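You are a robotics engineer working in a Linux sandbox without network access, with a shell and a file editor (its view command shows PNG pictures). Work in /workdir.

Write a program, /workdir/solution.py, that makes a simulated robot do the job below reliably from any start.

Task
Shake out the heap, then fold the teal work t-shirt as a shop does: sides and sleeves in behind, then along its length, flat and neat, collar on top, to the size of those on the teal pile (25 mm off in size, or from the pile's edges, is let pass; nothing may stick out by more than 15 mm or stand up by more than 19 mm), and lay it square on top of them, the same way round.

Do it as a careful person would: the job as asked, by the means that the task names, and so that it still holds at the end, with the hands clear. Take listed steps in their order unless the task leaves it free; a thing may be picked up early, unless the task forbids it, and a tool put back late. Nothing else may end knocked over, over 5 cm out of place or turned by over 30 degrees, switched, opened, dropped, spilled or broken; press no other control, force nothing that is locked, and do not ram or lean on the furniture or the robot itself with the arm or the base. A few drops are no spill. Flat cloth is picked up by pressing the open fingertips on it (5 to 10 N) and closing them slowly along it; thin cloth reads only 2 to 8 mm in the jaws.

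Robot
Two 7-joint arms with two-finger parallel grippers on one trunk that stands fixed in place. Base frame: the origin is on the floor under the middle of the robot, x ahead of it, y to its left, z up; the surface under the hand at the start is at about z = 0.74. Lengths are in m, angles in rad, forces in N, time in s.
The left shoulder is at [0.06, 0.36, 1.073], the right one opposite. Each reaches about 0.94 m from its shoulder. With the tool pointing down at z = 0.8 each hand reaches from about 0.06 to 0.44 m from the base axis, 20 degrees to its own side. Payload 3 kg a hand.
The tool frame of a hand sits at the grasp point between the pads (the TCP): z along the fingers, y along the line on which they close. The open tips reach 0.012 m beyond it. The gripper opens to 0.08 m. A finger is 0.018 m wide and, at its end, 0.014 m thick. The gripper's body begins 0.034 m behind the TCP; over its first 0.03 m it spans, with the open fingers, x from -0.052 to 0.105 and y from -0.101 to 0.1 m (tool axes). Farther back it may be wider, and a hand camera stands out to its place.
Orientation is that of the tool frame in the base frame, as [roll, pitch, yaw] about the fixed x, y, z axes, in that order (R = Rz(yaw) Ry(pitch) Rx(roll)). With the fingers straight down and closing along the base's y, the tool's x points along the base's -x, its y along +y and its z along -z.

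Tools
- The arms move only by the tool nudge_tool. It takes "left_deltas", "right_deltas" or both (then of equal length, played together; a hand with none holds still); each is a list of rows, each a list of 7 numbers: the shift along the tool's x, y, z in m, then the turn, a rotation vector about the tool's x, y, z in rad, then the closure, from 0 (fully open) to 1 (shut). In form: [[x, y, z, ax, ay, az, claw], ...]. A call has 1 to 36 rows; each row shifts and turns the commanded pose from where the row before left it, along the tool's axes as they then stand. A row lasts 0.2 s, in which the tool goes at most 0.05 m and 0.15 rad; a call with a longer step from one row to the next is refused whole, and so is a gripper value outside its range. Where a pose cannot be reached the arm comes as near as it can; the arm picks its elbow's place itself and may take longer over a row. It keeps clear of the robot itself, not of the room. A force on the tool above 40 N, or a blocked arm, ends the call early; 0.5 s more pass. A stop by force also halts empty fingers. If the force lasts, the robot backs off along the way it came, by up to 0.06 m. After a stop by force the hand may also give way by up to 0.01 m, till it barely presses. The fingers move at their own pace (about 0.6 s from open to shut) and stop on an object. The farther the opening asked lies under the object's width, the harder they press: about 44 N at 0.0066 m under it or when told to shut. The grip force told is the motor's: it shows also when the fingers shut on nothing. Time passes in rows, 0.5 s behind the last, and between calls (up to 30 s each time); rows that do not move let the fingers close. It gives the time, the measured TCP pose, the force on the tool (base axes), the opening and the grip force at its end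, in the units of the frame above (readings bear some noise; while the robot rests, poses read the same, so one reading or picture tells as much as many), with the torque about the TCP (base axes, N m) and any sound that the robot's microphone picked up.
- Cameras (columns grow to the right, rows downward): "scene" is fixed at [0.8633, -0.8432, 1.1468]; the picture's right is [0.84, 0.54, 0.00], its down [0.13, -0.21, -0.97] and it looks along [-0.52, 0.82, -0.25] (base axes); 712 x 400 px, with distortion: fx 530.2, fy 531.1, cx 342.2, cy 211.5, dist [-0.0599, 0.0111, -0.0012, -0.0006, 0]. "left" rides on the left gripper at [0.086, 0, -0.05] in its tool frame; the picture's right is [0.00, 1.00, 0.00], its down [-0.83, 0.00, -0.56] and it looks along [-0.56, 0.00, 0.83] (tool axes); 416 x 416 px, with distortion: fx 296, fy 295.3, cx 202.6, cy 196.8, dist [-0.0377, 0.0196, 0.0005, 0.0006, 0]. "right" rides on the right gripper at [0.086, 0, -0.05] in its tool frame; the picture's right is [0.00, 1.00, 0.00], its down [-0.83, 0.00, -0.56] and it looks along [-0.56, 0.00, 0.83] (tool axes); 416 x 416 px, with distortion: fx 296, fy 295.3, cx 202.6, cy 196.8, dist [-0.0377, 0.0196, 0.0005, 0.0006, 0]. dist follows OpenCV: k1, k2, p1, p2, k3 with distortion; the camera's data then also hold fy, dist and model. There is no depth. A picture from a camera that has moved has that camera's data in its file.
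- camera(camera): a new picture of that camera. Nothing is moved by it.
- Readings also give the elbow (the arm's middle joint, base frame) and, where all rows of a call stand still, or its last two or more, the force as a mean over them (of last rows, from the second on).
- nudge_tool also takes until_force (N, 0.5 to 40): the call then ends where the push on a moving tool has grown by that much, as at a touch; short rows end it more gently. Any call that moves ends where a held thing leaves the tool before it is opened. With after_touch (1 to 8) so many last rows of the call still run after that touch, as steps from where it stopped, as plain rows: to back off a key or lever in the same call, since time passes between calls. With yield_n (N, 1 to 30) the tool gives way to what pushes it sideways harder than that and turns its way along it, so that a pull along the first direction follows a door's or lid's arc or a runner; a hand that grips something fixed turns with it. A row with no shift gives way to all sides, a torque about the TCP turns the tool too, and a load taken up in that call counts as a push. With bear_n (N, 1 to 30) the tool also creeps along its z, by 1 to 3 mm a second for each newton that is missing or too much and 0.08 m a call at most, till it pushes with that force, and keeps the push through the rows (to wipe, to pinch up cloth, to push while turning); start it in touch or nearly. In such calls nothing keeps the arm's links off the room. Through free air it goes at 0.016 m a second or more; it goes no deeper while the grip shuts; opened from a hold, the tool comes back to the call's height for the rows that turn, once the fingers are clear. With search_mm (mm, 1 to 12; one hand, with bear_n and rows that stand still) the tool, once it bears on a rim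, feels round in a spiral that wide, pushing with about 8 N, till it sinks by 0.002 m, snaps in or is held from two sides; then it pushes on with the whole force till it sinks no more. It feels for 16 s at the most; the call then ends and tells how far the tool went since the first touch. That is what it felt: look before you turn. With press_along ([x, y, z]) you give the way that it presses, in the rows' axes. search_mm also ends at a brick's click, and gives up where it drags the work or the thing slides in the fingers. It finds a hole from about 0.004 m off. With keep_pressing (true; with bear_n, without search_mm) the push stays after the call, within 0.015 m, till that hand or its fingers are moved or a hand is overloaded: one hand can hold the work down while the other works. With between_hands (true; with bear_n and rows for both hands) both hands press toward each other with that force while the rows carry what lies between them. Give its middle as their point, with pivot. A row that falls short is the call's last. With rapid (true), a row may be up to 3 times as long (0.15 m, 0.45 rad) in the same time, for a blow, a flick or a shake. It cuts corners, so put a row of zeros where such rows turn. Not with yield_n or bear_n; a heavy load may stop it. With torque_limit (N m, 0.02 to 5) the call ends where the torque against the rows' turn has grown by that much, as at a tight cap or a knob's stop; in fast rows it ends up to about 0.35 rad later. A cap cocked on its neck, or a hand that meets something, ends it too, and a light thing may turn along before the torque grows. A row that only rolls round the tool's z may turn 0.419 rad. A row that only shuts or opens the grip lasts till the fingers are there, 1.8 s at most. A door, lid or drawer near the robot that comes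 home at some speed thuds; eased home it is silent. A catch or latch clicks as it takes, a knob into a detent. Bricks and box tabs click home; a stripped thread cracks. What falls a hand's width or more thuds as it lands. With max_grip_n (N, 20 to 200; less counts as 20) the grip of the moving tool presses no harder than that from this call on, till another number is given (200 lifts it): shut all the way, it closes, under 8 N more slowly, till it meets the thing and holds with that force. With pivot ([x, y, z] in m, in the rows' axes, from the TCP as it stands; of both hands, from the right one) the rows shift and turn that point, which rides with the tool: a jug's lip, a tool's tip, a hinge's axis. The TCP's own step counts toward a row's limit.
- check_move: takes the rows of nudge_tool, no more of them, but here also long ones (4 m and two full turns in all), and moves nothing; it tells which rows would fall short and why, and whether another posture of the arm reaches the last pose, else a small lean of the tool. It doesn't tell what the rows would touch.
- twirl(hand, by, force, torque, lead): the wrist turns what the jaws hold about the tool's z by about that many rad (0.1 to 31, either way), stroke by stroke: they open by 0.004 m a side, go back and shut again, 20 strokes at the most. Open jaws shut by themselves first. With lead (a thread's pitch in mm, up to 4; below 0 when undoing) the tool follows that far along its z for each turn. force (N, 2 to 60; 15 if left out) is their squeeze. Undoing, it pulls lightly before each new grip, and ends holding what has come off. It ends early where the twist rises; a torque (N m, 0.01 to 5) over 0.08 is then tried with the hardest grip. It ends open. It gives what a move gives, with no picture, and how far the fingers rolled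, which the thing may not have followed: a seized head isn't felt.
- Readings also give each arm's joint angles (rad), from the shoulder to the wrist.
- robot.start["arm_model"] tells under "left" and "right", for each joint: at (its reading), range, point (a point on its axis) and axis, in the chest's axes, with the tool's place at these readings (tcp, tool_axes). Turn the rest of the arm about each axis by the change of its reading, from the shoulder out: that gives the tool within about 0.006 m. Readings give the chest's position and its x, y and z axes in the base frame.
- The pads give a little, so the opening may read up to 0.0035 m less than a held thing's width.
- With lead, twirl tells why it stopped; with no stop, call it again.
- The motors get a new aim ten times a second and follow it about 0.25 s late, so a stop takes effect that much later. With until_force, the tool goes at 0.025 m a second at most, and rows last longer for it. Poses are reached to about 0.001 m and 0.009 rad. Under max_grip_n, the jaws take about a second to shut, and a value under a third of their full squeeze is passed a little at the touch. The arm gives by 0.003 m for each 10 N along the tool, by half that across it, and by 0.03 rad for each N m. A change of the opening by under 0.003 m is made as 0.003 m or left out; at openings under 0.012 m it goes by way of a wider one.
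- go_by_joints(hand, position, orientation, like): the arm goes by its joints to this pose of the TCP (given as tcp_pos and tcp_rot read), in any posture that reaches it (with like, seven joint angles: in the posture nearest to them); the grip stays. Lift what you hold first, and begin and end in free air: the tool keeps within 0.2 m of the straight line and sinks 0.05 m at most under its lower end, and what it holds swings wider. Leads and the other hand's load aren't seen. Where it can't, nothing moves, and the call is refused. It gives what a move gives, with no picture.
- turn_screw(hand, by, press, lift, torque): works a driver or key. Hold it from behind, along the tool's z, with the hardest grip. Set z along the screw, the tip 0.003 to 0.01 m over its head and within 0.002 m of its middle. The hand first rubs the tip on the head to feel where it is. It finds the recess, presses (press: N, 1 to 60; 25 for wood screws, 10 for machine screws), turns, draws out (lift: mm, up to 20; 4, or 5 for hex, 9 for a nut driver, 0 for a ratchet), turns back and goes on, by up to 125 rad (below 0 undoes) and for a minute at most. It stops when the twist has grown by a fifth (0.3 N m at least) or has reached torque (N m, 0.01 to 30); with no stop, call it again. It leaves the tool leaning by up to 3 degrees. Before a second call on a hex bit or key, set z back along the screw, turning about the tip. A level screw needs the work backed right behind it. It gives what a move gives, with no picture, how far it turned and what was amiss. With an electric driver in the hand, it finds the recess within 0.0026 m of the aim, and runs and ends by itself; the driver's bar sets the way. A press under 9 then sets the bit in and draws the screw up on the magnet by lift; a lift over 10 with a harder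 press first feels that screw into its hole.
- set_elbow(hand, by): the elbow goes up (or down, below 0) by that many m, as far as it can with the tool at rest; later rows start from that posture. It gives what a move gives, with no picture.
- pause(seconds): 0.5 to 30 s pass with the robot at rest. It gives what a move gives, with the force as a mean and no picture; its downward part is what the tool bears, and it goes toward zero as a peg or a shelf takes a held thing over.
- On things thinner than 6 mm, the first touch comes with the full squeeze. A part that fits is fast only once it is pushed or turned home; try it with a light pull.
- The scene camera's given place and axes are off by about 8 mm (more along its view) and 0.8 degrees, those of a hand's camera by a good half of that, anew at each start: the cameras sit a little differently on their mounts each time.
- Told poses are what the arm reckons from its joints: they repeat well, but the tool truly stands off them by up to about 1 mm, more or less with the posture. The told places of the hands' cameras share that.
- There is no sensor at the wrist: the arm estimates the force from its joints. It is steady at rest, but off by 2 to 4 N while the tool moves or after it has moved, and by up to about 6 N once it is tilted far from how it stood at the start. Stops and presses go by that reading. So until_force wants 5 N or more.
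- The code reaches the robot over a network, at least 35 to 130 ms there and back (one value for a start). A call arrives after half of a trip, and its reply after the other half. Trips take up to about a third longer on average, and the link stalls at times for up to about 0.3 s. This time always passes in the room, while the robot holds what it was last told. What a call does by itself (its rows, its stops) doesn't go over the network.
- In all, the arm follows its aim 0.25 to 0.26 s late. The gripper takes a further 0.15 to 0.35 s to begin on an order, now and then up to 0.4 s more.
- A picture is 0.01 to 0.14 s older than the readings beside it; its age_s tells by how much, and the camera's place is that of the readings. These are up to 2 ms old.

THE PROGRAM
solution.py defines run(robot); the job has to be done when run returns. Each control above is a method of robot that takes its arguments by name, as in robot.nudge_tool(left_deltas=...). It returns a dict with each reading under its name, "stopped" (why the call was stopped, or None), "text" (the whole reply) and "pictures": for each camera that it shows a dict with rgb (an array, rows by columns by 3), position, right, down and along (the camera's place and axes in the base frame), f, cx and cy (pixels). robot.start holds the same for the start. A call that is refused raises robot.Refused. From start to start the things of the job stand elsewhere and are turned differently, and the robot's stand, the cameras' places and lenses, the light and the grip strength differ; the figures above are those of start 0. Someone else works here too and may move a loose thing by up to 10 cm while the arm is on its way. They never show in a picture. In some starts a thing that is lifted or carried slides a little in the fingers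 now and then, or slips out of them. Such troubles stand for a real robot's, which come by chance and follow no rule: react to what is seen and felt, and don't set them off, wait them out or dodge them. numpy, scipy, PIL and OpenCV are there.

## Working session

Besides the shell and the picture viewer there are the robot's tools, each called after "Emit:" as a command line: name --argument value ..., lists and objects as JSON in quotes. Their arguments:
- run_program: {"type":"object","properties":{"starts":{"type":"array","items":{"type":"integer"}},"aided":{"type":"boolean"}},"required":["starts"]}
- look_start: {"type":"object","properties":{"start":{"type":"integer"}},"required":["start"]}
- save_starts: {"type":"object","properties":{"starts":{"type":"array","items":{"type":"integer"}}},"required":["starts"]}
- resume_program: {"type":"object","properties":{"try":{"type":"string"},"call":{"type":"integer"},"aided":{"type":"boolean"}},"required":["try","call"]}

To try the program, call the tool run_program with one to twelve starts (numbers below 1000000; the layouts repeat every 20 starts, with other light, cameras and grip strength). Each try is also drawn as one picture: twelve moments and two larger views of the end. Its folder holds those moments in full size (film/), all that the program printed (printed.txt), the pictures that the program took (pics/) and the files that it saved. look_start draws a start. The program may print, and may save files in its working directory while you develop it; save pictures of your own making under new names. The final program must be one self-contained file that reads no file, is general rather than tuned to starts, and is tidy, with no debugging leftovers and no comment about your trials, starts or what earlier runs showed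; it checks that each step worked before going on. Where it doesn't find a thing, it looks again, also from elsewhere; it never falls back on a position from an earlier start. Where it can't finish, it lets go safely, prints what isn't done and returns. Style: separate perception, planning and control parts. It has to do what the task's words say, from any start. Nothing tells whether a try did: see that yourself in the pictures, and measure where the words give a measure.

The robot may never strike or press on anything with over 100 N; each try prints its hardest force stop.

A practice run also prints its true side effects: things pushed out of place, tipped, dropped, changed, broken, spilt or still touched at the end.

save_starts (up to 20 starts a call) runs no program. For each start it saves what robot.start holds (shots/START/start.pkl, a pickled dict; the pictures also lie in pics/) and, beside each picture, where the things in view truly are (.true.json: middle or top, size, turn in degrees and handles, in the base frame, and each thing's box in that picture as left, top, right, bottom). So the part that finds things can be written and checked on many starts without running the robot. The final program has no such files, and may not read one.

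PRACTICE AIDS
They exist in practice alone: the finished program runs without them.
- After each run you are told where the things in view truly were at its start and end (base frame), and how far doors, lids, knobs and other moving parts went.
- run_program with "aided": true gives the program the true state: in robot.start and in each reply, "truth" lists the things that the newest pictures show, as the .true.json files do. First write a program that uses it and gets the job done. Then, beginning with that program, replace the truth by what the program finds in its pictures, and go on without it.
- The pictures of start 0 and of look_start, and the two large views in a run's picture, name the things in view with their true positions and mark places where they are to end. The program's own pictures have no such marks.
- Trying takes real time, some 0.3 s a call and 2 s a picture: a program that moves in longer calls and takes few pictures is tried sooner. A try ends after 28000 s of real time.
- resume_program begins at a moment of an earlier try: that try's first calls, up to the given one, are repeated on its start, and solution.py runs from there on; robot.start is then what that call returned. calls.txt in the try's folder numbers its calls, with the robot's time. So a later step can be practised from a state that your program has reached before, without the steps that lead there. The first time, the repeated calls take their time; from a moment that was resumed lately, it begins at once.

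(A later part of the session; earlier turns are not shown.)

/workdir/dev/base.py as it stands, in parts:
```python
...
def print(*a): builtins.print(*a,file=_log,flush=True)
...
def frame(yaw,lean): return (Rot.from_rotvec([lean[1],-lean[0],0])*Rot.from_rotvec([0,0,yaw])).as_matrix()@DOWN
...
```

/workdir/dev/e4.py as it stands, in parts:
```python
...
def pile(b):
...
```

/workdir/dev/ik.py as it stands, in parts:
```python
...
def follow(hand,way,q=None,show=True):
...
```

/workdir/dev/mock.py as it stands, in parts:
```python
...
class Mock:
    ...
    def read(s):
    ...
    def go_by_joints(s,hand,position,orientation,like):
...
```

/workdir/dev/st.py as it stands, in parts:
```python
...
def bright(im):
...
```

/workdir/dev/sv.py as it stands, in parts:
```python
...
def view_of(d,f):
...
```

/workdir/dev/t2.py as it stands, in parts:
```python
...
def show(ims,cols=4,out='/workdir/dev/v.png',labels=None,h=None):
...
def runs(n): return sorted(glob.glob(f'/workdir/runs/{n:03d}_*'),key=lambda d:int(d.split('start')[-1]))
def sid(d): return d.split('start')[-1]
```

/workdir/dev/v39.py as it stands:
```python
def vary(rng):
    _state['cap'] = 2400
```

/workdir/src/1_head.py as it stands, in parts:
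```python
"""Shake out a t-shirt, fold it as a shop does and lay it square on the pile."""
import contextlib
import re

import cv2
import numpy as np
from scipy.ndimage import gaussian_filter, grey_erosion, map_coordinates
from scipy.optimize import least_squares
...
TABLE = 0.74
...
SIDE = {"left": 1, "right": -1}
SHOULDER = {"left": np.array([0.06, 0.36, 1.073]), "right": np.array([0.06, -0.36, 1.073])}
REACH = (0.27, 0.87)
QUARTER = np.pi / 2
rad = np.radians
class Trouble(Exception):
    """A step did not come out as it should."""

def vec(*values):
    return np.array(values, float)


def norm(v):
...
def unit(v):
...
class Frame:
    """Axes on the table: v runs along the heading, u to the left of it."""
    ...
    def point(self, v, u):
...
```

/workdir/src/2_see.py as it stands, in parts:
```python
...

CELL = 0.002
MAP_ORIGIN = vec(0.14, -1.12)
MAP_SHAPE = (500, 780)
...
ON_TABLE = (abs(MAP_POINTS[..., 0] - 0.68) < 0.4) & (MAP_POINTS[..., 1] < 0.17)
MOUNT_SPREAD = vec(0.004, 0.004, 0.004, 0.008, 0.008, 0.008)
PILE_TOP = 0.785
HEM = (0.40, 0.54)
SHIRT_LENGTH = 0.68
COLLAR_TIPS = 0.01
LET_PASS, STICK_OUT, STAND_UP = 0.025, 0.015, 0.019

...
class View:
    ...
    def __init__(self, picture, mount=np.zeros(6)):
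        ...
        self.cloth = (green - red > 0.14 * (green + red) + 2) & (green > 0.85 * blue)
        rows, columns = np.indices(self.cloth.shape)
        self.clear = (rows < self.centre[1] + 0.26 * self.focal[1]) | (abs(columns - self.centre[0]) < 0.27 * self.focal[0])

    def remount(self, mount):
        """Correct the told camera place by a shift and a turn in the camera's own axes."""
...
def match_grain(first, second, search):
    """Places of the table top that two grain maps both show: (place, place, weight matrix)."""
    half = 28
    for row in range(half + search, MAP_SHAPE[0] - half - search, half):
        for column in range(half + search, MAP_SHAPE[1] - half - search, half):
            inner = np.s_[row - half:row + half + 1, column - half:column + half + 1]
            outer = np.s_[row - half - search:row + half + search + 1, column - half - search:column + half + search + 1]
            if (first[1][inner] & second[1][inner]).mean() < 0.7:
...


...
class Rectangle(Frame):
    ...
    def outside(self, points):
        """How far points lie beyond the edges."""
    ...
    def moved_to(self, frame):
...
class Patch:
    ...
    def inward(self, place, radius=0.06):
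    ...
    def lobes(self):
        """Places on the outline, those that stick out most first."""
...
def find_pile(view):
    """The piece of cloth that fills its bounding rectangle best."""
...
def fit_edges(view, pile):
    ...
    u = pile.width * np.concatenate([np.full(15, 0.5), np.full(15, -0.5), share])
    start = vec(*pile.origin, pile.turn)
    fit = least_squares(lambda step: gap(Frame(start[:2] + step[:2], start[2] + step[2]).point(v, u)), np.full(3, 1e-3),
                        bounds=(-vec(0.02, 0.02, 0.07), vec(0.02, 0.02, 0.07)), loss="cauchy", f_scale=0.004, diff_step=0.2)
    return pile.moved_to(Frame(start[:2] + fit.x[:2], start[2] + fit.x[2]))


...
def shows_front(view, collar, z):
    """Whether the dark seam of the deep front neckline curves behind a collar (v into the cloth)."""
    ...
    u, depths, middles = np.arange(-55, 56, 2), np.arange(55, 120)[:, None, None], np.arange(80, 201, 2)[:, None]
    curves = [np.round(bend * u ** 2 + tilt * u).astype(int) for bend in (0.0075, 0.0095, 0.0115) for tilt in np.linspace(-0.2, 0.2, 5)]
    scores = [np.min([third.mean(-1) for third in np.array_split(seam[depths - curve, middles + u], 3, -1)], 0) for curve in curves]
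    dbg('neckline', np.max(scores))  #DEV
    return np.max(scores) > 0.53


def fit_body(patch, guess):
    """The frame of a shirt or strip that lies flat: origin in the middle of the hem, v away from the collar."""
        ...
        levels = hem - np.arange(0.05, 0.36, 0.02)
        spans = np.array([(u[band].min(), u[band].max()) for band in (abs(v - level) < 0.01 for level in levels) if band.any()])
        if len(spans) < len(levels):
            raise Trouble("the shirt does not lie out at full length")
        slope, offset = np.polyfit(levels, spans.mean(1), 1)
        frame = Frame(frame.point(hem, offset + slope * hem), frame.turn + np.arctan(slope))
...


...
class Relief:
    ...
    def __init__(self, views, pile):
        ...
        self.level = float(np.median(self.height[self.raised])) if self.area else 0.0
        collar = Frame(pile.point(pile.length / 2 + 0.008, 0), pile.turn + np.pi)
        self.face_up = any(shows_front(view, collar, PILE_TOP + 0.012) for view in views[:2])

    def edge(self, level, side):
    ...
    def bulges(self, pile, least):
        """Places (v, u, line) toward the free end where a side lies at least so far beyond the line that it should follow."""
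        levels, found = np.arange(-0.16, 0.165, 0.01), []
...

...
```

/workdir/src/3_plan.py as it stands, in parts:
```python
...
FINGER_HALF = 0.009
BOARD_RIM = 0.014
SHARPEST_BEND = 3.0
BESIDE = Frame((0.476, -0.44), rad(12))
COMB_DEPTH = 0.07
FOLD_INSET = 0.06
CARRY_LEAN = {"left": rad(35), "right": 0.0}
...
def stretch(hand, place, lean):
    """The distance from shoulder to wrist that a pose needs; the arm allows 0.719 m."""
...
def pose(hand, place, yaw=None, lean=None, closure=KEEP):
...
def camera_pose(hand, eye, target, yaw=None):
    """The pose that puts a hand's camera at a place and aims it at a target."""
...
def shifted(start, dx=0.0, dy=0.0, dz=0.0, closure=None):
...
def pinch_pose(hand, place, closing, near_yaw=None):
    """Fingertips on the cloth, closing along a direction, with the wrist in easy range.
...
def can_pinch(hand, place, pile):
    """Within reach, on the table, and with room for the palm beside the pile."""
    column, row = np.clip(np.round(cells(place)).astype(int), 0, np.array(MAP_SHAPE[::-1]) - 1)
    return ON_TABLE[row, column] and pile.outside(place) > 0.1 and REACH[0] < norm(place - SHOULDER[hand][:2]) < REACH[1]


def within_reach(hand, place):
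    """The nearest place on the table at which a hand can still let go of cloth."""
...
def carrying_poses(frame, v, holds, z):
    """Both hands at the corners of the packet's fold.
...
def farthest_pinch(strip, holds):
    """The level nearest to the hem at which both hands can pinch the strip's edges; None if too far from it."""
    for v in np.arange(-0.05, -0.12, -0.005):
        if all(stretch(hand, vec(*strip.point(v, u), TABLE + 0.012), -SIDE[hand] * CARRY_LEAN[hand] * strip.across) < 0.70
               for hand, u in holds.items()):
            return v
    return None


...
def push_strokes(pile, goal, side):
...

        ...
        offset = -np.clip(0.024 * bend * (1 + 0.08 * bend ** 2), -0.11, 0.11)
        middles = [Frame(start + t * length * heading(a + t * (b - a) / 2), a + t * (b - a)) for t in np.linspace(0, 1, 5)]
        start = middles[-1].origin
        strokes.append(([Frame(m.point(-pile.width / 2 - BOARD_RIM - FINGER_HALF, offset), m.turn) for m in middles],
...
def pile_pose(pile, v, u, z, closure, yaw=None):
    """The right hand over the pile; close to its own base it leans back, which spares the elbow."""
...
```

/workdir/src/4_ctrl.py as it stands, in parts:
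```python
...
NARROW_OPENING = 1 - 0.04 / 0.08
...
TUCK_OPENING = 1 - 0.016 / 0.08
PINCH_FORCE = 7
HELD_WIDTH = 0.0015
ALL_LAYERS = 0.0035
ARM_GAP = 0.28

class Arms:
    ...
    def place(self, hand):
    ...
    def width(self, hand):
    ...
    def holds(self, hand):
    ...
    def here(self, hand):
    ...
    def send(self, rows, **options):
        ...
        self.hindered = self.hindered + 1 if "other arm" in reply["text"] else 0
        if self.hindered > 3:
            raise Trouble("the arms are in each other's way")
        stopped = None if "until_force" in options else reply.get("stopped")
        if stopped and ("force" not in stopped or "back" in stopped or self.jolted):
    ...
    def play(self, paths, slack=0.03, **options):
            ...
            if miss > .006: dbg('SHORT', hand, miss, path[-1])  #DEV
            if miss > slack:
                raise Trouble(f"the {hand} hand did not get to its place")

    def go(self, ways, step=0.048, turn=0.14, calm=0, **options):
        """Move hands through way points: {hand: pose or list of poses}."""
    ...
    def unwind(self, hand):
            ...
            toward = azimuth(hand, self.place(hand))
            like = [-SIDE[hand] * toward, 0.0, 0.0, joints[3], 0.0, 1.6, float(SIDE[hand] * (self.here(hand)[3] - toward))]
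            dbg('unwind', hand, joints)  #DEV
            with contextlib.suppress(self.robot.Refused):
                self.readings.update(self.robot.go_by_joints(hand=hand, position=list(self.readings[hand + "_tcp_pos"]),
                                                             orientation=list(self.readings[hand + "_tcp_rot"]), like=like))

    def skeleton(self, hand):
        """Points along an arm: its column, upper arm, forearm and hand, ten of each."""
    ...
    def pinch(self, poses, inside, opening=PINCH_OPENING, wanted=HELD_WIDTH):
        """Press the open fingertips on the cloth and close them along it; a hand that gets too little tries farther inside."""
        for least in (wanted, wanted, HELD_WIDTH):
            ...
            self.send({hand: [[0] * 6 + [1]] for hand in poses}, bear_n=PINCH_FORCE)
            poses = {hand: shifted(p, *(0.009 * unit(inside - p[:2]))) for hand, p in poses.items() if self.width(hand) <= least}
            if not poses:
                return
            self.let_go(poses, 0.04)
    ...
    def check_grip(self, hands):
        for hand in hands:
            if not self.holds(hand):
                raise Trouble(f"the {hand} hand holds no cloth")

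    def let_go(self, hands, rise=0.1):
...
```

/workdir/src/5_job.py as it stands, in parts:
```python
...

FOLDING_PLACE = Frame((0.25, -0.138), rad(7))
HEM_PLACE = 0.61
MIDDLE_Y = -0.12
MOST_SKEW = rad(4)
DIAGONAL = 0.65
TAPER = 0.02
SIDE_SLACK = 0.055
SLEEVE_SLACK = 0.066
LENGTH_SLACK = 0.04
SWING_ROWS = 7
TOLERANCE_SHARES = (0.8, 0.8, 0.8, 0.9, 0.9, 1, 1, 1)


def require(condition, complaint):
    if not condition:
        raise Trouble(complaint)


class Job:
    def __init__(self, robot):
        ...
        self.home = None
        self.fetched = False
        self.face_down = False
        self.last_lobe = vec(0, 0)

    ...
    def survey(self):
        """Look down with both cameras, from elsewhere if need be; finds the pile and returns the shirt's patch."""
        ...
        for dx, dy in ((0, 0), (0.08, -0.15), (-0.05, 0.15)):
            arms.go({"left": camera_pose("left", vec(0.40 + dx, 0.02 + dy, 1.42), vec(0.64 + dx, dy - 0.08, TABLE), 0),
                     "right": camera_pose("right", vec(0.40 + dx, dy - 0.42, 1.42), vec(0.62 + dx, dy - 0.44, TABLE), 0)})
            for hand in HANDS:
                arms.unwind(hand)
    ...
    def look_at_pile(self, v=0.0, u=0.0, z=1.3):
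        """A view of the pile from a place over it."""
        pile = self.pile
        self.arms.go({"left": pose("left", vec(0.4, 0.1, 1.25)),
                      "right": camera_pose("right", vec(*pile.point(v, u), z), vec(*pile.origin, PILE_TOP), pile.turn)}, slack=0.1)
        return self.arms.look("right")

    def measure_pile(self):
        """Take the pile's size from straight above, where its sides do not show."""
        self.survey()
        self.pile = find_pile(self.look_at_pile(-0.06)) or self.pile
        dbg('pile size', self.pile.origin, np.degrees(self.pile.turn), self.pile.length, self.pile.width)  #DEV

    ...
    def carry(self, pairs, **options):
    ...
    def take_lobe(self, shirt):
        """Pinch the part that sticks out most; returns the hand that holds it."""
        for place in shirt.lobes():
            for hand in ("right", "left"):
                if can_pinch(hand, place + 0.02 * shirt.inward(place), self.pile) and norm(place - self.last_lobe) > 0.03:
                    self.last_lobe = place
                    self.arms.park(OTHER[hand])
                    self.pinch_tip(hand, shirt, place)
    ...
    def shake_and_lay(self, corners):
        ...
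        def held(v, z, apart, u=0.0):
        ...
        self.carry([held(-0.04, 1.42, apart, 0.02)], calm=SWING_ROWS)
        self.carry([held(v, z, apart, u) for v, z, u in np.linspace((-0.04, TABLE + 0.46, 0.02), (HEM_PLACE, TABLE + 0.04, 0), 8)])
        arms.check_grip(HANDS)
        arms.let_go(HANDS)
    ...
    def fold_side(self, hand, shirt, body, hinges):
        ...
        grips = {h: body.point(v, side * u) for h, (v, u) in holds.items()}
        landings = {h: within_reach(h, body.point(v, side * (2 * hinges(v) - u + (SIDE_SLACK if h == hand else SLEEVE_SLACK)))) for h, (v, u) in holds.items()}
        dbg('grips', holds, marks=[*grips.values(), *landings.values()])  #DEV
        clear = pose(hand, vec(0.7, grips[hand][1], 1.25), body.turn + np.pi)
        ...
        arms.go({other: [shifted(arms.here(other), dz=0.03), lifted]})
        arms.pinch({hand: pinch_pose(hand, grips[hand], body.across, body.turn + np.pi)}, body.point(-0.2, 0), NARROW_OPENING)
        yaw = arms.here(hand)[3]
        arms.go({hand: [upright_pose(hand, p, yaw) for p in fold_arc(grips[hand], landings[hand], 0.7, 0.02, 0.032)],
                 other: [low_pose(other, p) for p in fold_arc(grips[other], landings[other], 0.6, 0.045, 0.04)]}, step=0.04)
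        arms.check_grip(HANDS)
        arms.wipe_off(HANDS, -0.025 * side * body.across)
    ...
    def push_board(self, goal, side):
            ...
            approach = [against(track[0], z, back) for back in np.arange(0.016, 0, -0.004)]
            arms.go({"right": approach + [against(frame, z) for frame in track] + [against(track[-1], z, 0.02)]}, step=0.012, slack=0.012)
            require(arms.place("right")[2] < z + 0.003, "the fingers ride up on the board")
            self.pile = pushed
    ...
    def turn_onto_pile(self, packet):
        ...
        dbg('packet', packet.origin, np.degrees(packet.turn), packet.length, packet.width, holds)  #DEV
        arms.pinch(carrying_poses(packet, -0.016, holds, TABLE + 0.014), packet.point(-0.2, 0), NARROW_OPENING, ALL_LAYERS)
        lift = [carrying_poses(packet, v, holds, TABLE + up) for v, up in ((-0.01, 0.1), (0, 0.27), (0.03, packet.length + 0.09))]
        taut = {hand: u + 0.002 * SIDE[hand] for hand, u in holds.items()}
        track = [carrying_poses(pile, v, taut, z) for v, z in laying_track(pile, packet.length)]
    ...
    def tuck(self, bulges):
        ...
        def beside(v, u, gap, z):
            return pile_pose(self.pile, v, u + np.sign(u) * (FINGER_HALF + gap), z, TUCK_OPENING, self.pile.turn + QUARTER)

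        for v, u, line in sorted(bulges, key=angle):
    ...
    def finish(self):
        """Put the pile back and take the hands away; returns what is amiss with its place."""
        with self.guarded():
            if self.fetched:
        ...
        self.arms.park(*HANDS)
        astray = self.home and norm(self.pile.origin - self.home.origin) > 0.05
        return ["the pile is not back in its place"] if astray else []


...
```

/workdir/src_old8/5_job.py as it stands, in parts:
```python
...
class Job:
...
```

```bash
cd /workdir; python3 build.py dev/v39.py; (time python3 dev/mock.py runs/043_start124) 2>&1 | tail -8; sed -E 's/real=[0-9]+//' /tmp/mock/log.txt > /tmp/base_log.txt; wc -l /tmp/base_log.txt
cp -r src src_old9; python3 - <<'E'
def sub(f,a,b,n=1):
    s=open(f).read(); assert s.count(a)==n,(f,a,s.count(a)); open(f,'w').write(s.replace(a,b))
S='src/2_see.py'; P='src/3_plan.py'; C='src/4_ctrl.py'; J='src/5_job.py'
sub(S,'''        rows, columns = np.indices(self.cloth.shape)
        self.clear = (rows < self.centre[1] + 0.26 * self.focal[1]) | (abs(columns - self.centre[0]) < 0.27 * self.focal[0])
''','''        rows, columns = np.indices(self.cloth.shape)
        above_fingers = rows < self.centre[1] + 0.26 * self.focal[1]
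        self.clear = above_fingers | (abs(columns - self.centre[0]) < 0.27 * self.focal[0])
''')
sub(S,'''    half = 28
    for row in range(half + search, MAP_SHAPE[0] - half - search, half):
        for column in range(half + search, MAP_SHAPE[1] - half - search, half):
''','''    half = 28
    wide = half + search
    for row in range(wide, MAP_SHAPE[0] - wide, half):
        for column in range(wide, MAP_SHAPE[1] - wide, half):
''')
sub(S,"np.s_[row - half - search:row + half + search + 1, column - half - search:column + half + search + 1]","np.s_[row - wide:row + wide + 1, column - wide:column + wide + 1]")
sub(S,'''    start = vec(*pile.origin, pile.turn)
    fit = least_squares(lambda step: gap(Frame(start[:2] + step[:2], start[2] + step[2]).point(v, u)), np.full(3, 1e-3),
                        bounds=(-vec(0.02, 0.02, 0.07), vec(0.02, 0.02, 0.07)), loss="cauchy", f_scale=0.004, diff_step=0.2)
    return pile.moved_to(Frame(start[:2] + fit.x[:2], start[2] + fit.x[2]))
''','''    most = vec(0.02, 0.02, 0.07)

    def moved(step):
        return pile.moved_to(Frame(pile.origin + step[:2], pile.turn + step[2]))

    return moved(least_squares(lambda step: gap(moved(step).point(v, u)), np.full(3, 1e-3),
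                               bounds=(-most, most), loss="cauchy", f_scale=0.004, diff_step=0.2).x)
''')
sub(S,'''    curves = [np.round(bend * u ** 2 + tilt * u).astype(int) for bend in (0.0075, 0.0095, 0.0115) for tilt in np.linspace(-0.2, 0.2, 5)]
    scores = [np.min([third.mean(-1) for third in np.array_split(seam[depths - curve, middles + u], 3, -1)], 0) for curve in curves]
''','''    curves = [np.round(bend * u ** 2 + tilt * u).astype(int)
              for bend in (0.0075, 0.0095, 0.0115) for tilt in np.linspace(-0.2, 0.2, 5)]
    scores = [np.min([third.mean(-1) for third in np.array_split(seam[depths - curve, middles + u], 3, -1)], 0)
              for curve in curves]
''')
sub(S,'''        spans = np.array([(u[band].min(), u[band].max()) for band in (abs(v - level) < 0.01 for level in levels) if band.any()])
        if len(spans) < len(levels):
            raise Trouble("the shirt does not lie out at full length")
''','''        bands = [u[abs(v - level) < 0.01] for level in levels]
        require(all(map(len, bands)), "the shirt does not lie out at full length")
        spans = np.array([(band.min(), band.max()) for band in bands])
''')
sub(S,'"""Places (v, u, line) toward the free end where a side lies at least so far beyond the line that it should follow."""','"""Places (v, u, line) toward the free end where a side lies at least so far beyond its proper line."""')
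sub(J,'''def require(condition, complaint):
    if not condition:
        raise Trouble(complaint)


''','')
sub('src/1_head.py','''def vec(*values):''','''def require(condition, complaint):
    if not condition:
        raise Trouble(complaint)


def vec(*values):''')
sub(P,'''    return ON_TABLE[row, column] and pile.outside(place) > 0.1 and REACH[0] < norm(place - SHOULDER[hand][:2]) < REACH[1]
''','''    in_reach = REACH[0] < norm(place - SHOULDER[hand][:2]) < REACH[1]
    return in_reach and ON_TABLE[row, column] and pile.outside(place) > 0.1
''')
sub(P,'''    for v in np.arange(-0.05, -0.12, -0.005):
        if all(stretch(hand, vec(*strip.point(v, u), TABLE + 0.012), -SIDE[hand] * CARRY_LEAN[hand] * strip.across) < 0.70
               for hand, u in holds.items()):
''','''    leans = {hand: -SIDE[hand] * CARRY_LEAN[hand] * strip.across for hand in holds}
    for v in np.arange(-0.05, -0.12, -0.005):
        if all(stretch(hand, vec(*strip.point(v, u), TABLE + 0.012), leans[hand]) < 0.70 for hand, u in holds.items()):
''')
sub(P,'''a + t * (b - a)) for t in np.linspace(0, 1, 5)]''','''a + t * (b - a))
                   for t in np.linspace(0, 1, 5)]''')
sub(C,'''            like = [-SIDE[hand] * toward, 0.0, 0.0, joints[3], 0.0, 1.6, float(SIDE[hand] * (self.here(hand)[3] - toward))]
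''','''            roll = float(SIDE[hand] * (self.here(hand)[3] - toward))
            like = [-SIDE[hand] * toward, 0.0, 0.0, joints[3], 0.0, 1.6, roll]
''')
sub(C,'''                self.readings.update(self.robot.go_by_joints(hand=hand, position=list(self.readings[hand + "_tcp_pos"]),
                                                             orientation=list(self.readings[hand + "_tcp_rot"]), like=like))
''','''                self.readings.update(self.robot.go_by_joints(
                    hand=hand, position=list(self.readings[hand + "_tcp_pos"]),
                    orientation=list(self.readings[hand + "_tcp_rot"]), like=like))
''')
sub(C,'"""Press the open fingertips on the cloth and close them along it; a hand that gets too little tries farther inside."""','"""Press the open fingertips on the cloth and close them along it; on too little, try farther inside."""')
sub(C,'''            poses = {hand: shifted(p, *(0.009 * unit(inside - p[:2]))) for hand, p in poses.items() if self.width(hand) <= least}
''','''            poses = {hand: shifted(p, *(0.009 * unit(inside - p[:2])))
                     for hand, p in poses.items() if self.width(hand) <= least}
''')
sub(C,'''            if not self.holds(hand):
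                raise Trouble(f"the {hand} hand holds no cloth")
''','''            require(self.holds(hand), f"the {hand} hand holds no cloth")
''')
sub(C,'''            if miss > slack:
                raise Trouble(f"the {hand} hand did not get to its place")
''','''            require(miss <= slack, f"the {hand} hand did not get to its place")
''')
sub(C,'''        if self.hindered > 3:
            raise Trouble("the arms are in each other's way")
''','''        require(self.hindered <= 3, "the arms are in each other's way")
''')
sub(J,'''            arms.go({"left": camera_pose("left", vec(0.40 + dx, 0.02 + dy, 1.42), vec(0.64 + dx, dy - 0.08, TABLE), 0),
                     "right": camera_pose("right", vec(0.40 + dx, dy - 0.42, 1.42), vec(0.62 + dx, dy - 0.44, TABLE), 0)})
''','''            aside = vec(dx, dy, 0)
            arms.go({hand: camera_pose(hand, eye + aside, target + aside, 0)
                     for hand, (eye, target) in SURVEY_SIGHTS.items()})
''')
sub(J,'''HEM_PLACE = 0.61
''','''SURVEY_SIGHTS = {"left": (vec(0.40, 0.02, 1.42), vec(0.64, -0.08, TABLE)),
                 "right": (vec(0.40, -0.42, 1.42), vec(0.62, -0.44, TABLE))}
HEM_PLACE = 0.61
''')
sub(J,'''        self.arms.go({"left": pose("left", vec(0.4, 0.1, 1.25)),
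                      "right": camera_pose("right", vec(*pile.point(v, u), z), vec(*pile.origin, PILE_TOP), pile.turn)}, slack=0.1)
''','''        watch = camera_pose("right", vec(*pile.point(v, u), z), vec(*pile.origin, PILE_TOP), pile.turn)
        self.arms.go({"left": pose("left", vec(0.4, 0.1, 1.25)), "right": watch}, slack=0.1)
''')
sub(J,'''        for place in shirt.lobes():
            for hand in ("right", "left"):
                if can_pinch(hand, place + 0.02 * shirt.inward(place), self.pile) and norm(place - self.last_lobe) > 0.03:
''','''        for place in shirt.lobes():
            untried = norm(place - self.last_lobe) > 0.03
            for hand in ("right", "left"):
                if untried and can_pinch(hand, place + 0.02 * shirt.inward(place), self.pile):
''')
sub(J,'''        self.carry([held(v, z, apart, u) for v, z, u in np.linspace((-0.04, TABLE + 0.46, 0.02), (HEM_PLACE, TABLE + 0.04, 0), 8)])
''','''        descent = np.linspace((-0.04, TABLE + 0.46, 0.02), (HEM_PLACE, TABLE + 0.04, 0), 8)
        self.carry([held(v, z, apart, u) for v, z, u in descent])
''')
sub(J,'''        landings = {h: within_reach(h, body.point(v, side * (2 * hinges(v) - u + (SIDE_SLACK if h == hand else SLEEVE_SLACK)))) for h, (v, u) in holds.items()}
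''','''        slacks = {hand: SIDE_SLACK, other: SLEEVE_SLACK}
        landings = {h: within_reach(h, body.point(v, side * (2 * hinges(v) - u + slacks[h])))
                    for h, (v, u) in holds.items()}
''')
sub(J,'''        arms.pinch({hand: pinch_pose(hand, grips[hand], body.across, body.turn + np.pi)}, body.point(-0.2, 0), NARROW_OPENING)
''','''        corner = pinch_pose(hand, grips[hand], body.across, body.turn + np.pi)
        arms.pinch({hand: corner}, body.point(-0.2, 0), NARROW_OPENING)
''')
sub(J,'''0.6, 0.045, 0.04)]}, step=0.04)''','''0.6, 0.045, 0.04)]},
                step=0.04)''')
sub(J,'''            arms.go({"right": approach + [against(frame, z) for frame in track] + [against(track[-1], z, 0.02)]}, step=0.012, slack=0.012)
''','''            stroke = [against(frame, z) for frame in track]
            arms.go({"right": approach + stroke + [against(track[-1], z, 0.02)]}, step=0.012, slack=0.012)
''')
sub(J,'''        arms.pinch(carrying_poses(packet, -0.016, holds, TABLE + 0.014), packet.point(-0.2, 0), NARROW_OPENING, ALL_LAYERS)
        lift = [carrying_poses(packet, v, holds, TABLE + up) for v, up in ((-0.01, 0.1), (0, 0.27), (0.03, packet.length + 0.09))]
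''','''        grips = carrying_poses(packet, -0.016, holds, TABLE + 0.014)
        arms.pinch(grips, packet.point(-0.2, 0), NARROW_OPENING, ALL_LAYERS)
        lift = [carrying_poses(packet, v, holds, TABLE + up)
                for v, up in ((-0.01, 0.1), (0, 0.27), (0.03, packet.length + 0.09))]
''')
sub(J,'''            return pile_pose(self.pile, v, u + np.sign(u) * (FINGER_HALF + gap), z, TUCK_OPENING, self.pile.turn + QUARTER)
''','''            out = np.sign(u) * (FINGER_HALF + gap)
            return pile_pose(self.pile, v, u + out, z, TUCK_OPENING, self.pile.turn + QUARTER)
''')
E
python3 build.py dev/v39.py; python3 dev/mock.py runs/043_start124 2>&1 | tail -4; sed -E 's/real=[0-9]+//' /tmp/mock/log.txt | diff - /tmp/base_log.txt | head -20; awk 'length>120{print FILENAME":"FNR": "length": "$0}' src/[1-5]*.py | grep -v '#DEV'
```

```text
1525 lines
The shirt lies folded on the pile.
clock 344.5999999999996

real	0m14.870s
user	0m14.021s
sys	0m1.120s
477 /tmp/base_log.txt
1547 lines
The shirt lies folded on the pile.
clock 344.5999999999996
```

```bash
cd /workdir; cat dev/sv.py | head -30; cat > dev/r13.py <<'E'
exec(open('/workdir/dev/st.py').read().split("if __name__=='__main__':\n    n=")[0])
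S=[]
def dbg(tag,*a,**k):
    if tag=='neckline': S.append(a[0])
ims=[]
for n in (39,41,43):
    for d in runs(n):
        f=sorted(glob.glob(d+'/p*_measure_pile_right.pkl'))[0]; v=view_of(d,f); p=find_pile(v); S.clear()
        for way in (1,-1):
            shows_front(v,Frame(p.point(way*(p.length/2+.008),0),p.turn+np.pi*(way>0)),PILE_TOP)
        print(sid(d),np.round(S,2),round(np.degrees(p.turn),1))
        if len(ims)<6: ims.append(bright(v.rgb))
show(ims,3)
E
python3 dev/r13.py
```

```text
# sv.py RUN TAG INDEX [cols] [starts..]: k-th look of that tag of each start, with marks
exec(open('/workdir/dev/t2.py').read())
def view_of(d,f):
    p=pickle.load(open(f,'rb')); m=pk(d+'/d*_mounts.pkl')
    return View(p,m[0]['mounts'][p['hand']] if m else np.zeros(6))
if __name__=='__main__':
    n=int(sys.argv[1]); tag=sys.argv[2]; k=int(sys.argv[3]); cols=int(sys.argv[4]) if len(sys.argv)>4 else 4
    ims=[];lab=[]
    for d in runs(n):
        if sys.argv[5:] and sid(d) not in sys.argv[5:]: continue
        fs=sorted(glob.glob(d+f'/p*_{tag}*.pkl'))
        if k>=len(fs) or not fs: continue
        f=fs[k]; c=int(os.path.basename(f)[1:4])
        lines=[];marks=[]
        for g in pk(d+f'/d{c:03d}_*')+pk(d+f'/d{c+1:03d}_*'):
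            lines+=[g[x] for x in ('fit',) if x in g]; marks+=list(g.get('marks',[]))
        ims.append(top(view_of(d,f),(.18,1.0,-.58,.3),res=.0027,lines=lines,marks=marks)); lab.append(sid(d))
    show(ims,cols,labels=lab)
100 [0.95 0.24] -4.8
101 [0.96 0.24] 4.4
102 [0.94 0.25] -5.4
103 [0.96 0.26] -13.0
104 [1.   0.32] -1.6
105 [0.98 0.33] 13.8
106 [0.93 0.23] 9.9
107 [0.85 0.32] 0.0
108 [0.92 0.34] 0.0
109 [0.91 0.45] 6.4
110 [0.88 0.3 ] 0.0
111 [0.95 0.22] 5.5
112 [0.99 0.25] 0.0
113 [0.97 0.24] -0.8
114 [0.95 0.25] -16.2
115 [0.95 0.2 ] 0.0
116 [0.98 0.25] -1.6
117 [0.93 0.34] 10.3
118 [0.91 0.31] 2.3
119 [0.91 0.3 ] -5.3
120 [0.87 0.28] -4.9
121 [0.96 0.23] 4.3
122 [0.94 0.26] -5.2
123 [0.95 0.25] -13.2
124 [0.94 0.27] -2.4
125 [0.91 0.39] 14.0
126 [0.99 0.31] 10.8
127 [0.95 0.24] 0.5
128 [0.93 0.32] 0.0
129 [0.95 0.2 ] 5.2
130 [0.94 0.37] 0.0
131 [0.97 0.32] 7.3
132 [0.91 0.31] 0.0
133 [0.9  0.23] -1.3
134 [0.92 0.33] -16.9
138 [0.89 0.31] 3.2
```

```bash
cd /workdir; python3 - <<'E'
def sub(f,a,b,n=1):
    s=open(f).read(); assert s.count(a)==n,(f,a,s.count(a)); open(f,'w').write(s.replace(a,b))
H='src/1_head.py'; S='src/2_see.py'; P='src/3_plan.py'; C='src/4_ctrl.py'; J='src/5_job.py'
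sub(H,'''"""Shake out a t-shirt, fold it as a shop does and lay it square on the pile."""
''','''"""Shake out a t-shirt, fold it as a shop does and lay it square on the pile.

The heap is opened tip by tip, shaken out by its hem and laid face down; its sides and then its length are folded in.
Only the right arm reaches the pile, so the pile's board is slid beside the folded shirt, and back once it lies on top.
Lengths are in metres and places in the base frame.
"""
''')
sub(S,'''def fit_body(patch, guess):''','''def collar_at_far_end(view, pile, z):
    """Whether the shirt on top of the pile lies face up with its collar away from the robot."""
    return shows_front(view, Frame(pile.point(pile.length / 2 + 0.008, 0), pile.turn + np.pi), z)


def fit_body(patch, guess):''')
sub(S,'''        collar = Frame(pile.point(pile.length / 2 + 0.008, 0), pile.turn + np.pi)
        self.face_up = any(shows_front(view, collar, PILE_TOP + 0.012) for view in views[:2])
''','''        self.face_up = any(collar_at_far_end(view, pile, PILE_TOP + 0.012) for view in views[:2])
''')
sub(S,'''CELL = 0.002
''','''CELL = 0.002  # of the map onto which pictures are laid flat
''')
sub(S,'''MOUNT_SPREAD = vec(0.004, 0.004, 0.004, 0.008, 0.008, 0.008)
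''','''MOUNT_SPREAD = vec(0.004, 0.004, 0.004, 0.008, 0.008, 0.008)  # how far a camera may sit off its told place
''')
sub(S,'''HEM = (0.40, 0.54)
''','''HEM = (0.40, 0.54)  # the width of a hem that lies out flat
''')
sub(S,'''COLLAR_TIPS = 0.01
''','''COLLAR_TIPS = 0.01  # how far a collar stands out beyond the shoulders
''')
sub(P,'''SHARPEST_BEND = 3.0
BESIDE = Frame((0.476, -0.44), rad(12))
''','''SHARPEST_BEND = 3.0  # of the board's track, in rad per m
BESIDE = Frame((0.476, -0.44), rad(12))  # where both hands reach over the pile
''')
sub(C,'''HELD_WIDTH = 0.0015
ALL_LAYERS = 0.0035
''','''HELD_WIDTH = 0.0015  # the least that shut jaws read on cloth
ALL_LAYERS = 0.0035  # the least that they read on the folded shirt
''')
sub(J,'''FOLDING_PLACE = Frame((0.25, -0.138), rad(7))
''','''FOLDING_PLACE = Frame((0.25, -0.138), rad(7))  # the line along which the shirt is laid out
''')
sub(J,'''DIAGONAL = 0.65
TAPER = 0.02
SIDE_SLACK = 0.055
SLEEVE_SLACK = 0.066
LENGTH_SLACK = 0.04
SWING_ROWS = 7
TOLERANCE_SHARES = (0.8, 0.8, 0.8, 0.9, 0.9, 1, 1, 1)
''','''DIAGONAL = 0.65  # the least length of a shirt that hangs from corner to corner
TAPER = 0.02  # the half that lies underneath is folded narrower, so that it does not show
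SIDE_SLACK, SLEEVE_SLACK, LENGTH_SLACK = 0.055, 0.066, 0.04  # cloth taken up by a fold's bend and by the pinch
SWING_ROWS = 7  # one swing of the hanging shirt
TOLERANCE_SHARES = (0.8, 0.8, 0.8, 0.9, 0.9, 1, 1, 1)  # how much of the tolerances each attempt may use up
''')
sub(J,'''        self.fetched = False
        self.face_down = False
''','''        self.same_way_round = True
        self.fetched = False
        self.face_down = False
''')
sub(J,'''        """Take the pile's size from straight above, where its sides do not show."""
        self.survey()
        self.pile = find_pile(self.look_at_pile(-0.06)) or self.pile
''','''        """Take the pile's size and way round from straight above, where its sides do not show."""
        self.survey()
        view = self.look_at_pile(-0.06)
        self.pile = find_pile(view) or self.pile
        self.same_way_round = collar_at_far_end(view, self.pile, PILE_TOP)
''')
sub(J,'''        """Put the pile back and take the hands away; returns what is amiss with its place."""
''','''        """Put the pile back and take the hands away; returns what is amiss with the pile."""
''')
sub(J,'''        astray = self.home and norm(self.pile.origin - self.home.origin) > 0.05
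        return ["the pile is not back in its place"] if astray else []
''','''        checks = {"the pile is not back in its place": self.home and norm(self.pile.origin - self.home.origin) > 0.05,
                  "the pile's collars do not point the way that the shirt is laid": not self.same_way_round}
        return [fault for fault, found in checks.items() if found]
''')
E
python3 build.py dev/v39.py; python3 dev/mock.py runs/043_start124 2>&1 | tail -3; sed -E 's/real=[0-9]+//' /tmp/mock/log.txt | diff - /tmp/base_log.txt | head; python3 build.py --final; python3 dev/mock.py runs/043_start124 2>&1 | tail -3; python3 dev/mock.py runs/043_start129 2>&1 | tail -8; awk 'length>120' solution.py; grep -nE "dbg|DEV|pickle|truth" solution.py; cp solution.py final_a.py
```

```text
1558 lines
The shirt lies folded on the pile.
clock 344.5999999999996
32d31
<   * neckline 0.936
1476 lines
The shirt lies folded on the pile.
clock 344.5999999999996
Setback: the shirt lies askew
Setback: the shirt does not hang from the hand
Setback: the shirt does not hang from the hand
IK left 0.016 [0.723 0.035 0.753] [ 2.862 -1.728 -1.645  1.211 -1.693  1.445  0.125] ['take_sleeves', 'open_out', 'attempt', 'run']
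Setback: the hem does not lie out
Setback: the shirt does not hang from the hand
The shirt lies folded on the pile.
clock 735.8000000000006
```

Emit:
run_program --starts '[140,141,142,143,145,146,149,155,156,157,158,159]'

```text
start 140: the program ran to its end; ended at 440 s after 206 calls; force stops 0; side effects: none; picture: runs/045_start140/film.png
truly, at the start (base frame, m): teal work t-shirt middle [0.519, -0.235, 0.781], its own corners (two of the hem, then the upper outer ends) [[0.424, -0.248, 0.749], [0.527, -0.213, 0.741], [0.433, -0.342, 0.748], [0.444, -0.171, 0.741]], the middle of its top edge [0.625, -0.269, 0.744], 12% lying open
truly, at the end (base frame, m): teal work t-shirt middle [0.489, -0.745, 0.801], its own corners (two of the hem, then the upper outer ends) [[0.633, -0.633, 0.796], [0.609, -0.847, 0.799], [0.575, -0.848, 0.815], [0.574, -0.696, 0.8]], the middle of its top edge [0.675, -0.745, 0.79], 31% lying open
The shirt lies folded on the pile.

start 141: the program ran to its end; ended at 447 s after 209 calls; force stops 0; side effects: none; picture: runs/045_start141/film.png
truly, at the start (base frame, m): teal work t-shirt middle [0.531, -0.265, 0.781], its own corners (two of the hem, then the upper outer ends) [[0.626, -0.252, 0.749], [0.523, -0.287, 0.741], [0.617, -0.158, 0.748], [0.606, -0.329, 0.741]], the middle of its top edge [0.425, -0.231, 0.744], 12% lying open; folded teal t-shirt middle [0.529, -0.747, 0.778], turned -85.0 degrees; folded teal t-shirt middle [0.534, -0.75, 0.758], turned -88.0 degrees; laundry board middle [0.53, -0.752, 0.744], turned -86.0 degrees
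truly, at the end (base frame, m): teal work t-shirt middle [0.527, -0.751, 0.799], its own corners (two of the hem, then the upper outer ends) [[0.641, -0.614, 0.794], [0.643, -0.824, 0.794], [0.646, -0.823, 0.795], [0.609, -0.734, 0.794]], the middle of its top edge [0.72, -0.738, 0.79], 31% lying open
The shirt lies folded on the pile.

start 142: the program ran to its end; ended at 675 s after 296 calls; force stops 0; side effects: none; picture: runs/045_start142/film.png
truly, at the start (base frame, m): teal work t-shirt middle [0.519, -0.235, 0.781], its own corners (two of the hem, then the upper outer ends) [[0.424, -0.248, 0.749], [0.527, -0.213, 0.741], [0.433, -0.342, 0.748], [0.444, -0.171, 0.741]], the middle of its top edge [0.625, -0.27, 0.744], 12% lying open; folded teal t-shirt middle [0.513, -0.743, 0.778], turned -95.0 degrees; folded teal t-shirt middle [0.517, -0.758, 0.758], turned -98.0 degrees; laundry board middle [0.512, -0.749, 0.744], turned -96.0 degrees
truly, at the end (base frame, m): teal work t-shirt middle [0.488, -0.738, 0.8], its own corners (two of the hem, then the upper outer ends) [[0.637, -0.678, 0.793], [0.614, -0.864, 0.802], [0.56, -0.825, 0.799], [0.597, -0.656, 0.802]], the middle of its top edge [0.667, -0.777, 0.79], 29% lying open
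The shirt lies folded on the pile.

start 143: the program ran to its end; ended at 429 s after 198 calls; force stops 0; side effects: none; picture: runs/045_start143/film.png
truly, at the start (base frame, m): teal work t-shirt middle [0.519, -0.235, 0.781], its own corners (two of the hem, then the upper outer ends) [[0.424, -0.248, 0.749], [0.527, -0.213, 0.741], [0.433, -0.342, 0.748], [0.444, -0.171, 0.741]], the middle of its top edge [0.625, -0.27, 0.744], 12% lying open; folded teal t-shirt middle [0.507, -0.689, 0.778], turned -103.0 degrees; folded teal t-shirt middle [0.509, -0.694, 0.758], turned -105.0 degrees; laundry board middle [0.506, -0.694, 0.744], turned -104.0 degrees
truly, at the end (base frame, m): teal work t-shirt middle [0.496, -0.68, 0.8], its own corners (two of the hem, then the upper outer ends) [[0.659, -0.623, 0.796], [0.604, -0.804, 0.797], [0.565, -0.808, 0.8], [0.595, -0.678, 0.795]], the middle of its top edge [0.675, -0.702, 0.79], 30% lying open
The shirt lies folded on the pile.

start 145: the program ran to its end; ended at 456 s after 218 calls; force stops 0; side effects: none; picture: runs/045_start145/film.png
truly, at the start (base frame, m): teal work t-shirt middle [0.531, -0.265, 0.781], its own corners (two of the hem, then the upper outer ends) [[0.626, -0.252, 0.749], [0.523, -0.287, 0.741], [0.617, -0.158, 0.748], [0.606, -0.329, 0.741]], the middle of its top edge [0.425, -0.231, 0.744], 12% lying open; folded teal t-shirt middle [0.504, -0.653, 0.778], turned -76.0 degrees; folded teal t-shirt middle [0.508, -0.656, 0.758], turned -79.0 degrees; laundry board middle [0.505, -0.659, 0.744], turned -78.0 degrees
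truly, at the end (base frame, m): teal work t-shirt middle [0.488, -0.654, 0.801], its own corners (two of the hem, then the upper outer ends) [[0.612, -0.527, 0.805], [0.631, -0.707, 0.798], [0.594, -0.726, 0.799], [0.567, -0.6, 0.793]], the middle of its top edge [0.662, -0.617, 0.79], 29% lying open
The shirt lies folded on the pile.

start 146: the program ran to its end; ended at 468 s after 233 calls; force stops 0; side effects: none; picture: runs/045_start146/film.png
truly, at the start (base frame, m): teal work t-shirt middle [0.531, -0.265, 0.781], its own corners (two of the hem, then the upper outer ends) [[0.626, -0.252, 0.749], [0.523, -0.287, 0.741], [0.617, -0.158, 0.748], [0.606, -0.329, 0.741]], the middle of its top edge [0.425, -0.231, 0.744], 12% lying open; folded teal t-shirt middle [0.507, -0.707, 0.778], turned -80.0 degrees; folded teal t-shirt middle [0.512, -0.706, 0.758], turned -82.0 degrees; laundry board middle [0.508, -0.713, 0.744], turned -81.0 degrees
truly, at the end (base frame, m): teal work t-shirt middle [0.489, -0.706, 0.799], its own corners (two of the hem, then the upper outer ends) [[0.62, -0.585, 0.796], [0.623, -0.768, 0.796], [0.595, -0.762, 0.798], [0.574, -0.644, 0.798]], the middle of its top edge [0.673, -0.69, 0.79], 31% lying open
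The shirt lies folded on the pile.

start 149: the program ran to its end; ended at 616 s after 257 calls; force stops 0; side effects: none; picture: runs/045_start149/film.png
truly, at the start (base frame, m): teal work t-shirt middle [0.531, -0.265, 0.781], its own corners (two of the hem, then the upper outer ends) [[0.626, -0.252, 0.749], [0.523, -0.287, 0.741], [0.617, -0.158, 0.748], [0.606, -0.329, 0.741]], the middle of its top edge [0.425, -0.231, 0.744], 12% lying open; folded teal t-shirt middle [0.506, -0.747, 0.778], turned -85.0 degrees; folded teal t-shirt middle [0.511, -0.749, 0.758], turned -87.0 degrees; laundry board middle [0.506, -0.753, 0.744], turned -86.0 degrees
truly, at the end (base frame, m): teal work t-shirt middle [0.496, -0.753, 0.8], its own corners (two of the hem, then the upper outer ends) [[0.64, -0.67, 0.794], [0.634, -0.849, 0.793], [0.603, -0.828, 0.801], [0.59, -0.736, 0.8]], the middle of its top edge [0.671, -0.707, 0.79], 28% lying open
Setback: the hem does not lie out
The shirt lies folded on the pile.

start 155: the program ran to its end; ended at 472 s after 212 calls; force stops 0; side effects: none; picture: runs/045_start155/film.png
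truly, at the start (base frame, m): teal work t-shirt middle [0.519, -0.235, 0.781], its own corners (two of the hem, then the upper outer ends) [[0.424, -0.248, 0.749], [0.527, -0.213, 0.741], [0.433, -0.342, 0.748], [0.444, -0.171, 0.741]], the middle of its top edge [0.625, -0.269, 0.744], 12% lying open
truly, at the end (base frame, m): teal work t-shirt middle [0.469, -0.723, 0.801], its own corners (two of the hem, then the upper outer ends) [[0.618, -0.644, 0.793], [0.568, -0.853, 0.795], [0.589, -0.858, 0.806], [0.541, -0.685, 0.807]], the middle of its top edge [0.652, -0.679, 0.79], 30% lying open
The shirt lies folded on the pile.

start 156: the program ran to its end; ended at 1545 s after 713 calls; force stops 0; side effects: none; picture: runs/045_start156/film.png
truly, at the start (base frame, m): teal work t-shirt middle [0.519, -0.235, 0.781], its own corners (two of the hem, then the upper outer ends) [[0.424, -0.248, 0.749], [0.527, -0.213, 0.741], [0.433, -0.342, 0.748], [0.444, -0.171, 0.741]], the middle of its top edge [0.625, -0.269, 0.744], 12% lying open; folded teal t-shirt middle [0.528, -0.682, 0.778], turned -90.0 degrees; folded teal t-shirt middle [0.534, -0.691, 0.758], turned -93.0 degrees; laundry board middle [0.528, -0.687, 0.744], turned -92.0 degrees
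truly, at the end (base frame, m): teal work t-shirt middle [0.506, -0.676, 0.8], its own corners (two of the hem, then the upper outer ends) [[0.652, -0.62, 0.794], [0.63, -0.792, 0.798], [0.594, -0.748, 0.808], [0.601, -0.588, 0.803]], the middle of its top edge [0.689, -0.694, 0.79], 30% lying open
The shirt lies folded on the pile.

start 157: the program ran to its end; ended at 429 s after 199 calls; force stops 0; side effects: none; picture: runs/045_start157/film.png
truly, at the start (base frame, m): teal work t-shirt middle [0.531, -0.265, 0.781], its own corners (two of the hem, then the upper outer ends) [[0.626, -0.252, 0.749], [0.523, -0.287, 0.741], [0.617, -0.158, 0.748], [0.606, -0.329, 0.741]], the middle of its top edge [0.425, -0.231, 0.744], 12% lying open
truly, at the end (base frame, m): teal work t-shirt middle [0.504, -0.748, 0.799], its own corners (two of the hem, then the upper outer ends) [[0.614, -0.6, 0.796], [0.633, -0.846, 0.798], [0.626, -0.838, 0.802], [0.59, -0.68, 0.792]], the middle of its top edge [0.692, -0.734, 0.79], 32% lying open
The shirt lies folded on the pile.

start 158: the program ran to its end; ended at 418 s after 173 calls; force stops 0; side effects: none; picture: runs/045_start158/film.png
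truly, at the start (base frame, m): teal work t-shirt middle [0.531, -0.265, 0.781], its own corners (two of the hem, then the upper outer ends) [[0.626, -0.252, 0.749], [0.523, -0.287, 0.741], [0.617, -0.158, 0.748], [0.606, -0.329, 0.741]], the middle of its top edge [0.425, -0.231, 0.744], 12% lying open; folded teal t-shirt middle [0.469, -0.703, 0.778], turned -87.0 degrees; folded teal t-shirt middle [0.474, -0.708, 0.758], turned -90.0 degrees; laundry board middle [0.47, -0.708, 0.744], turned -89.0 degrees
truly, at the end (base frame, m): teal work t-shirt middle [0.457, -0.699, 0.799], its own corners (two of the hem, then the upper outer ends) [[0.587, -0.589, 0.791], [0.576, -0.763, 0.795], [0.56, -0.761, 0.798], [0.55, -0.645, 0.802]], the middle of its top edge [0.648, -0.704, 0.79], 30% lying open
The shirt lies folded on the pile.

start 159: the program ran to its end; ended at 1102 s after 522 calls; force stops 0; side effects: none; picture: runs/045_start159/film.png
truly, at the start (base frame, m): teal work t-shirt middle [0.531, -0.265, 0.781], its own corners (two of the hem, then the upper outer ends) [[0.626, -0.252, 0.749], [0.523, -0.287, 0.741], [0.617, -0.158, 0.748], [0.606, -0.329, 0.741]], the middle of its top edge [0.425, -0.231, 0.744], 12% lying open; folded teal t-shirt middle [0.493, -0.711, 0.778], turned -95.0 degrees; folded teal t-shirt middle [0.497, -0.726, 0.758], turned -97.0 degrees; laundry board middle [0.493, -0.717, 0.744], turned -96.0 degrees
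truly, at the end (base frame, m): teal work t-shirt middle [0.474, -0.713, 0.799], its own corners (two of the hem, then the upper outer ends) [[0.626, -0.622, 0.794], [0.609, -0.806, 0.797], [0.549, -0.793, 0.807], [0.565, -0.689, 0.801]], the middle of its top edge [0.649, -0.759, 0.79], 30% lying open
The shirt lies folded on the pile.
```

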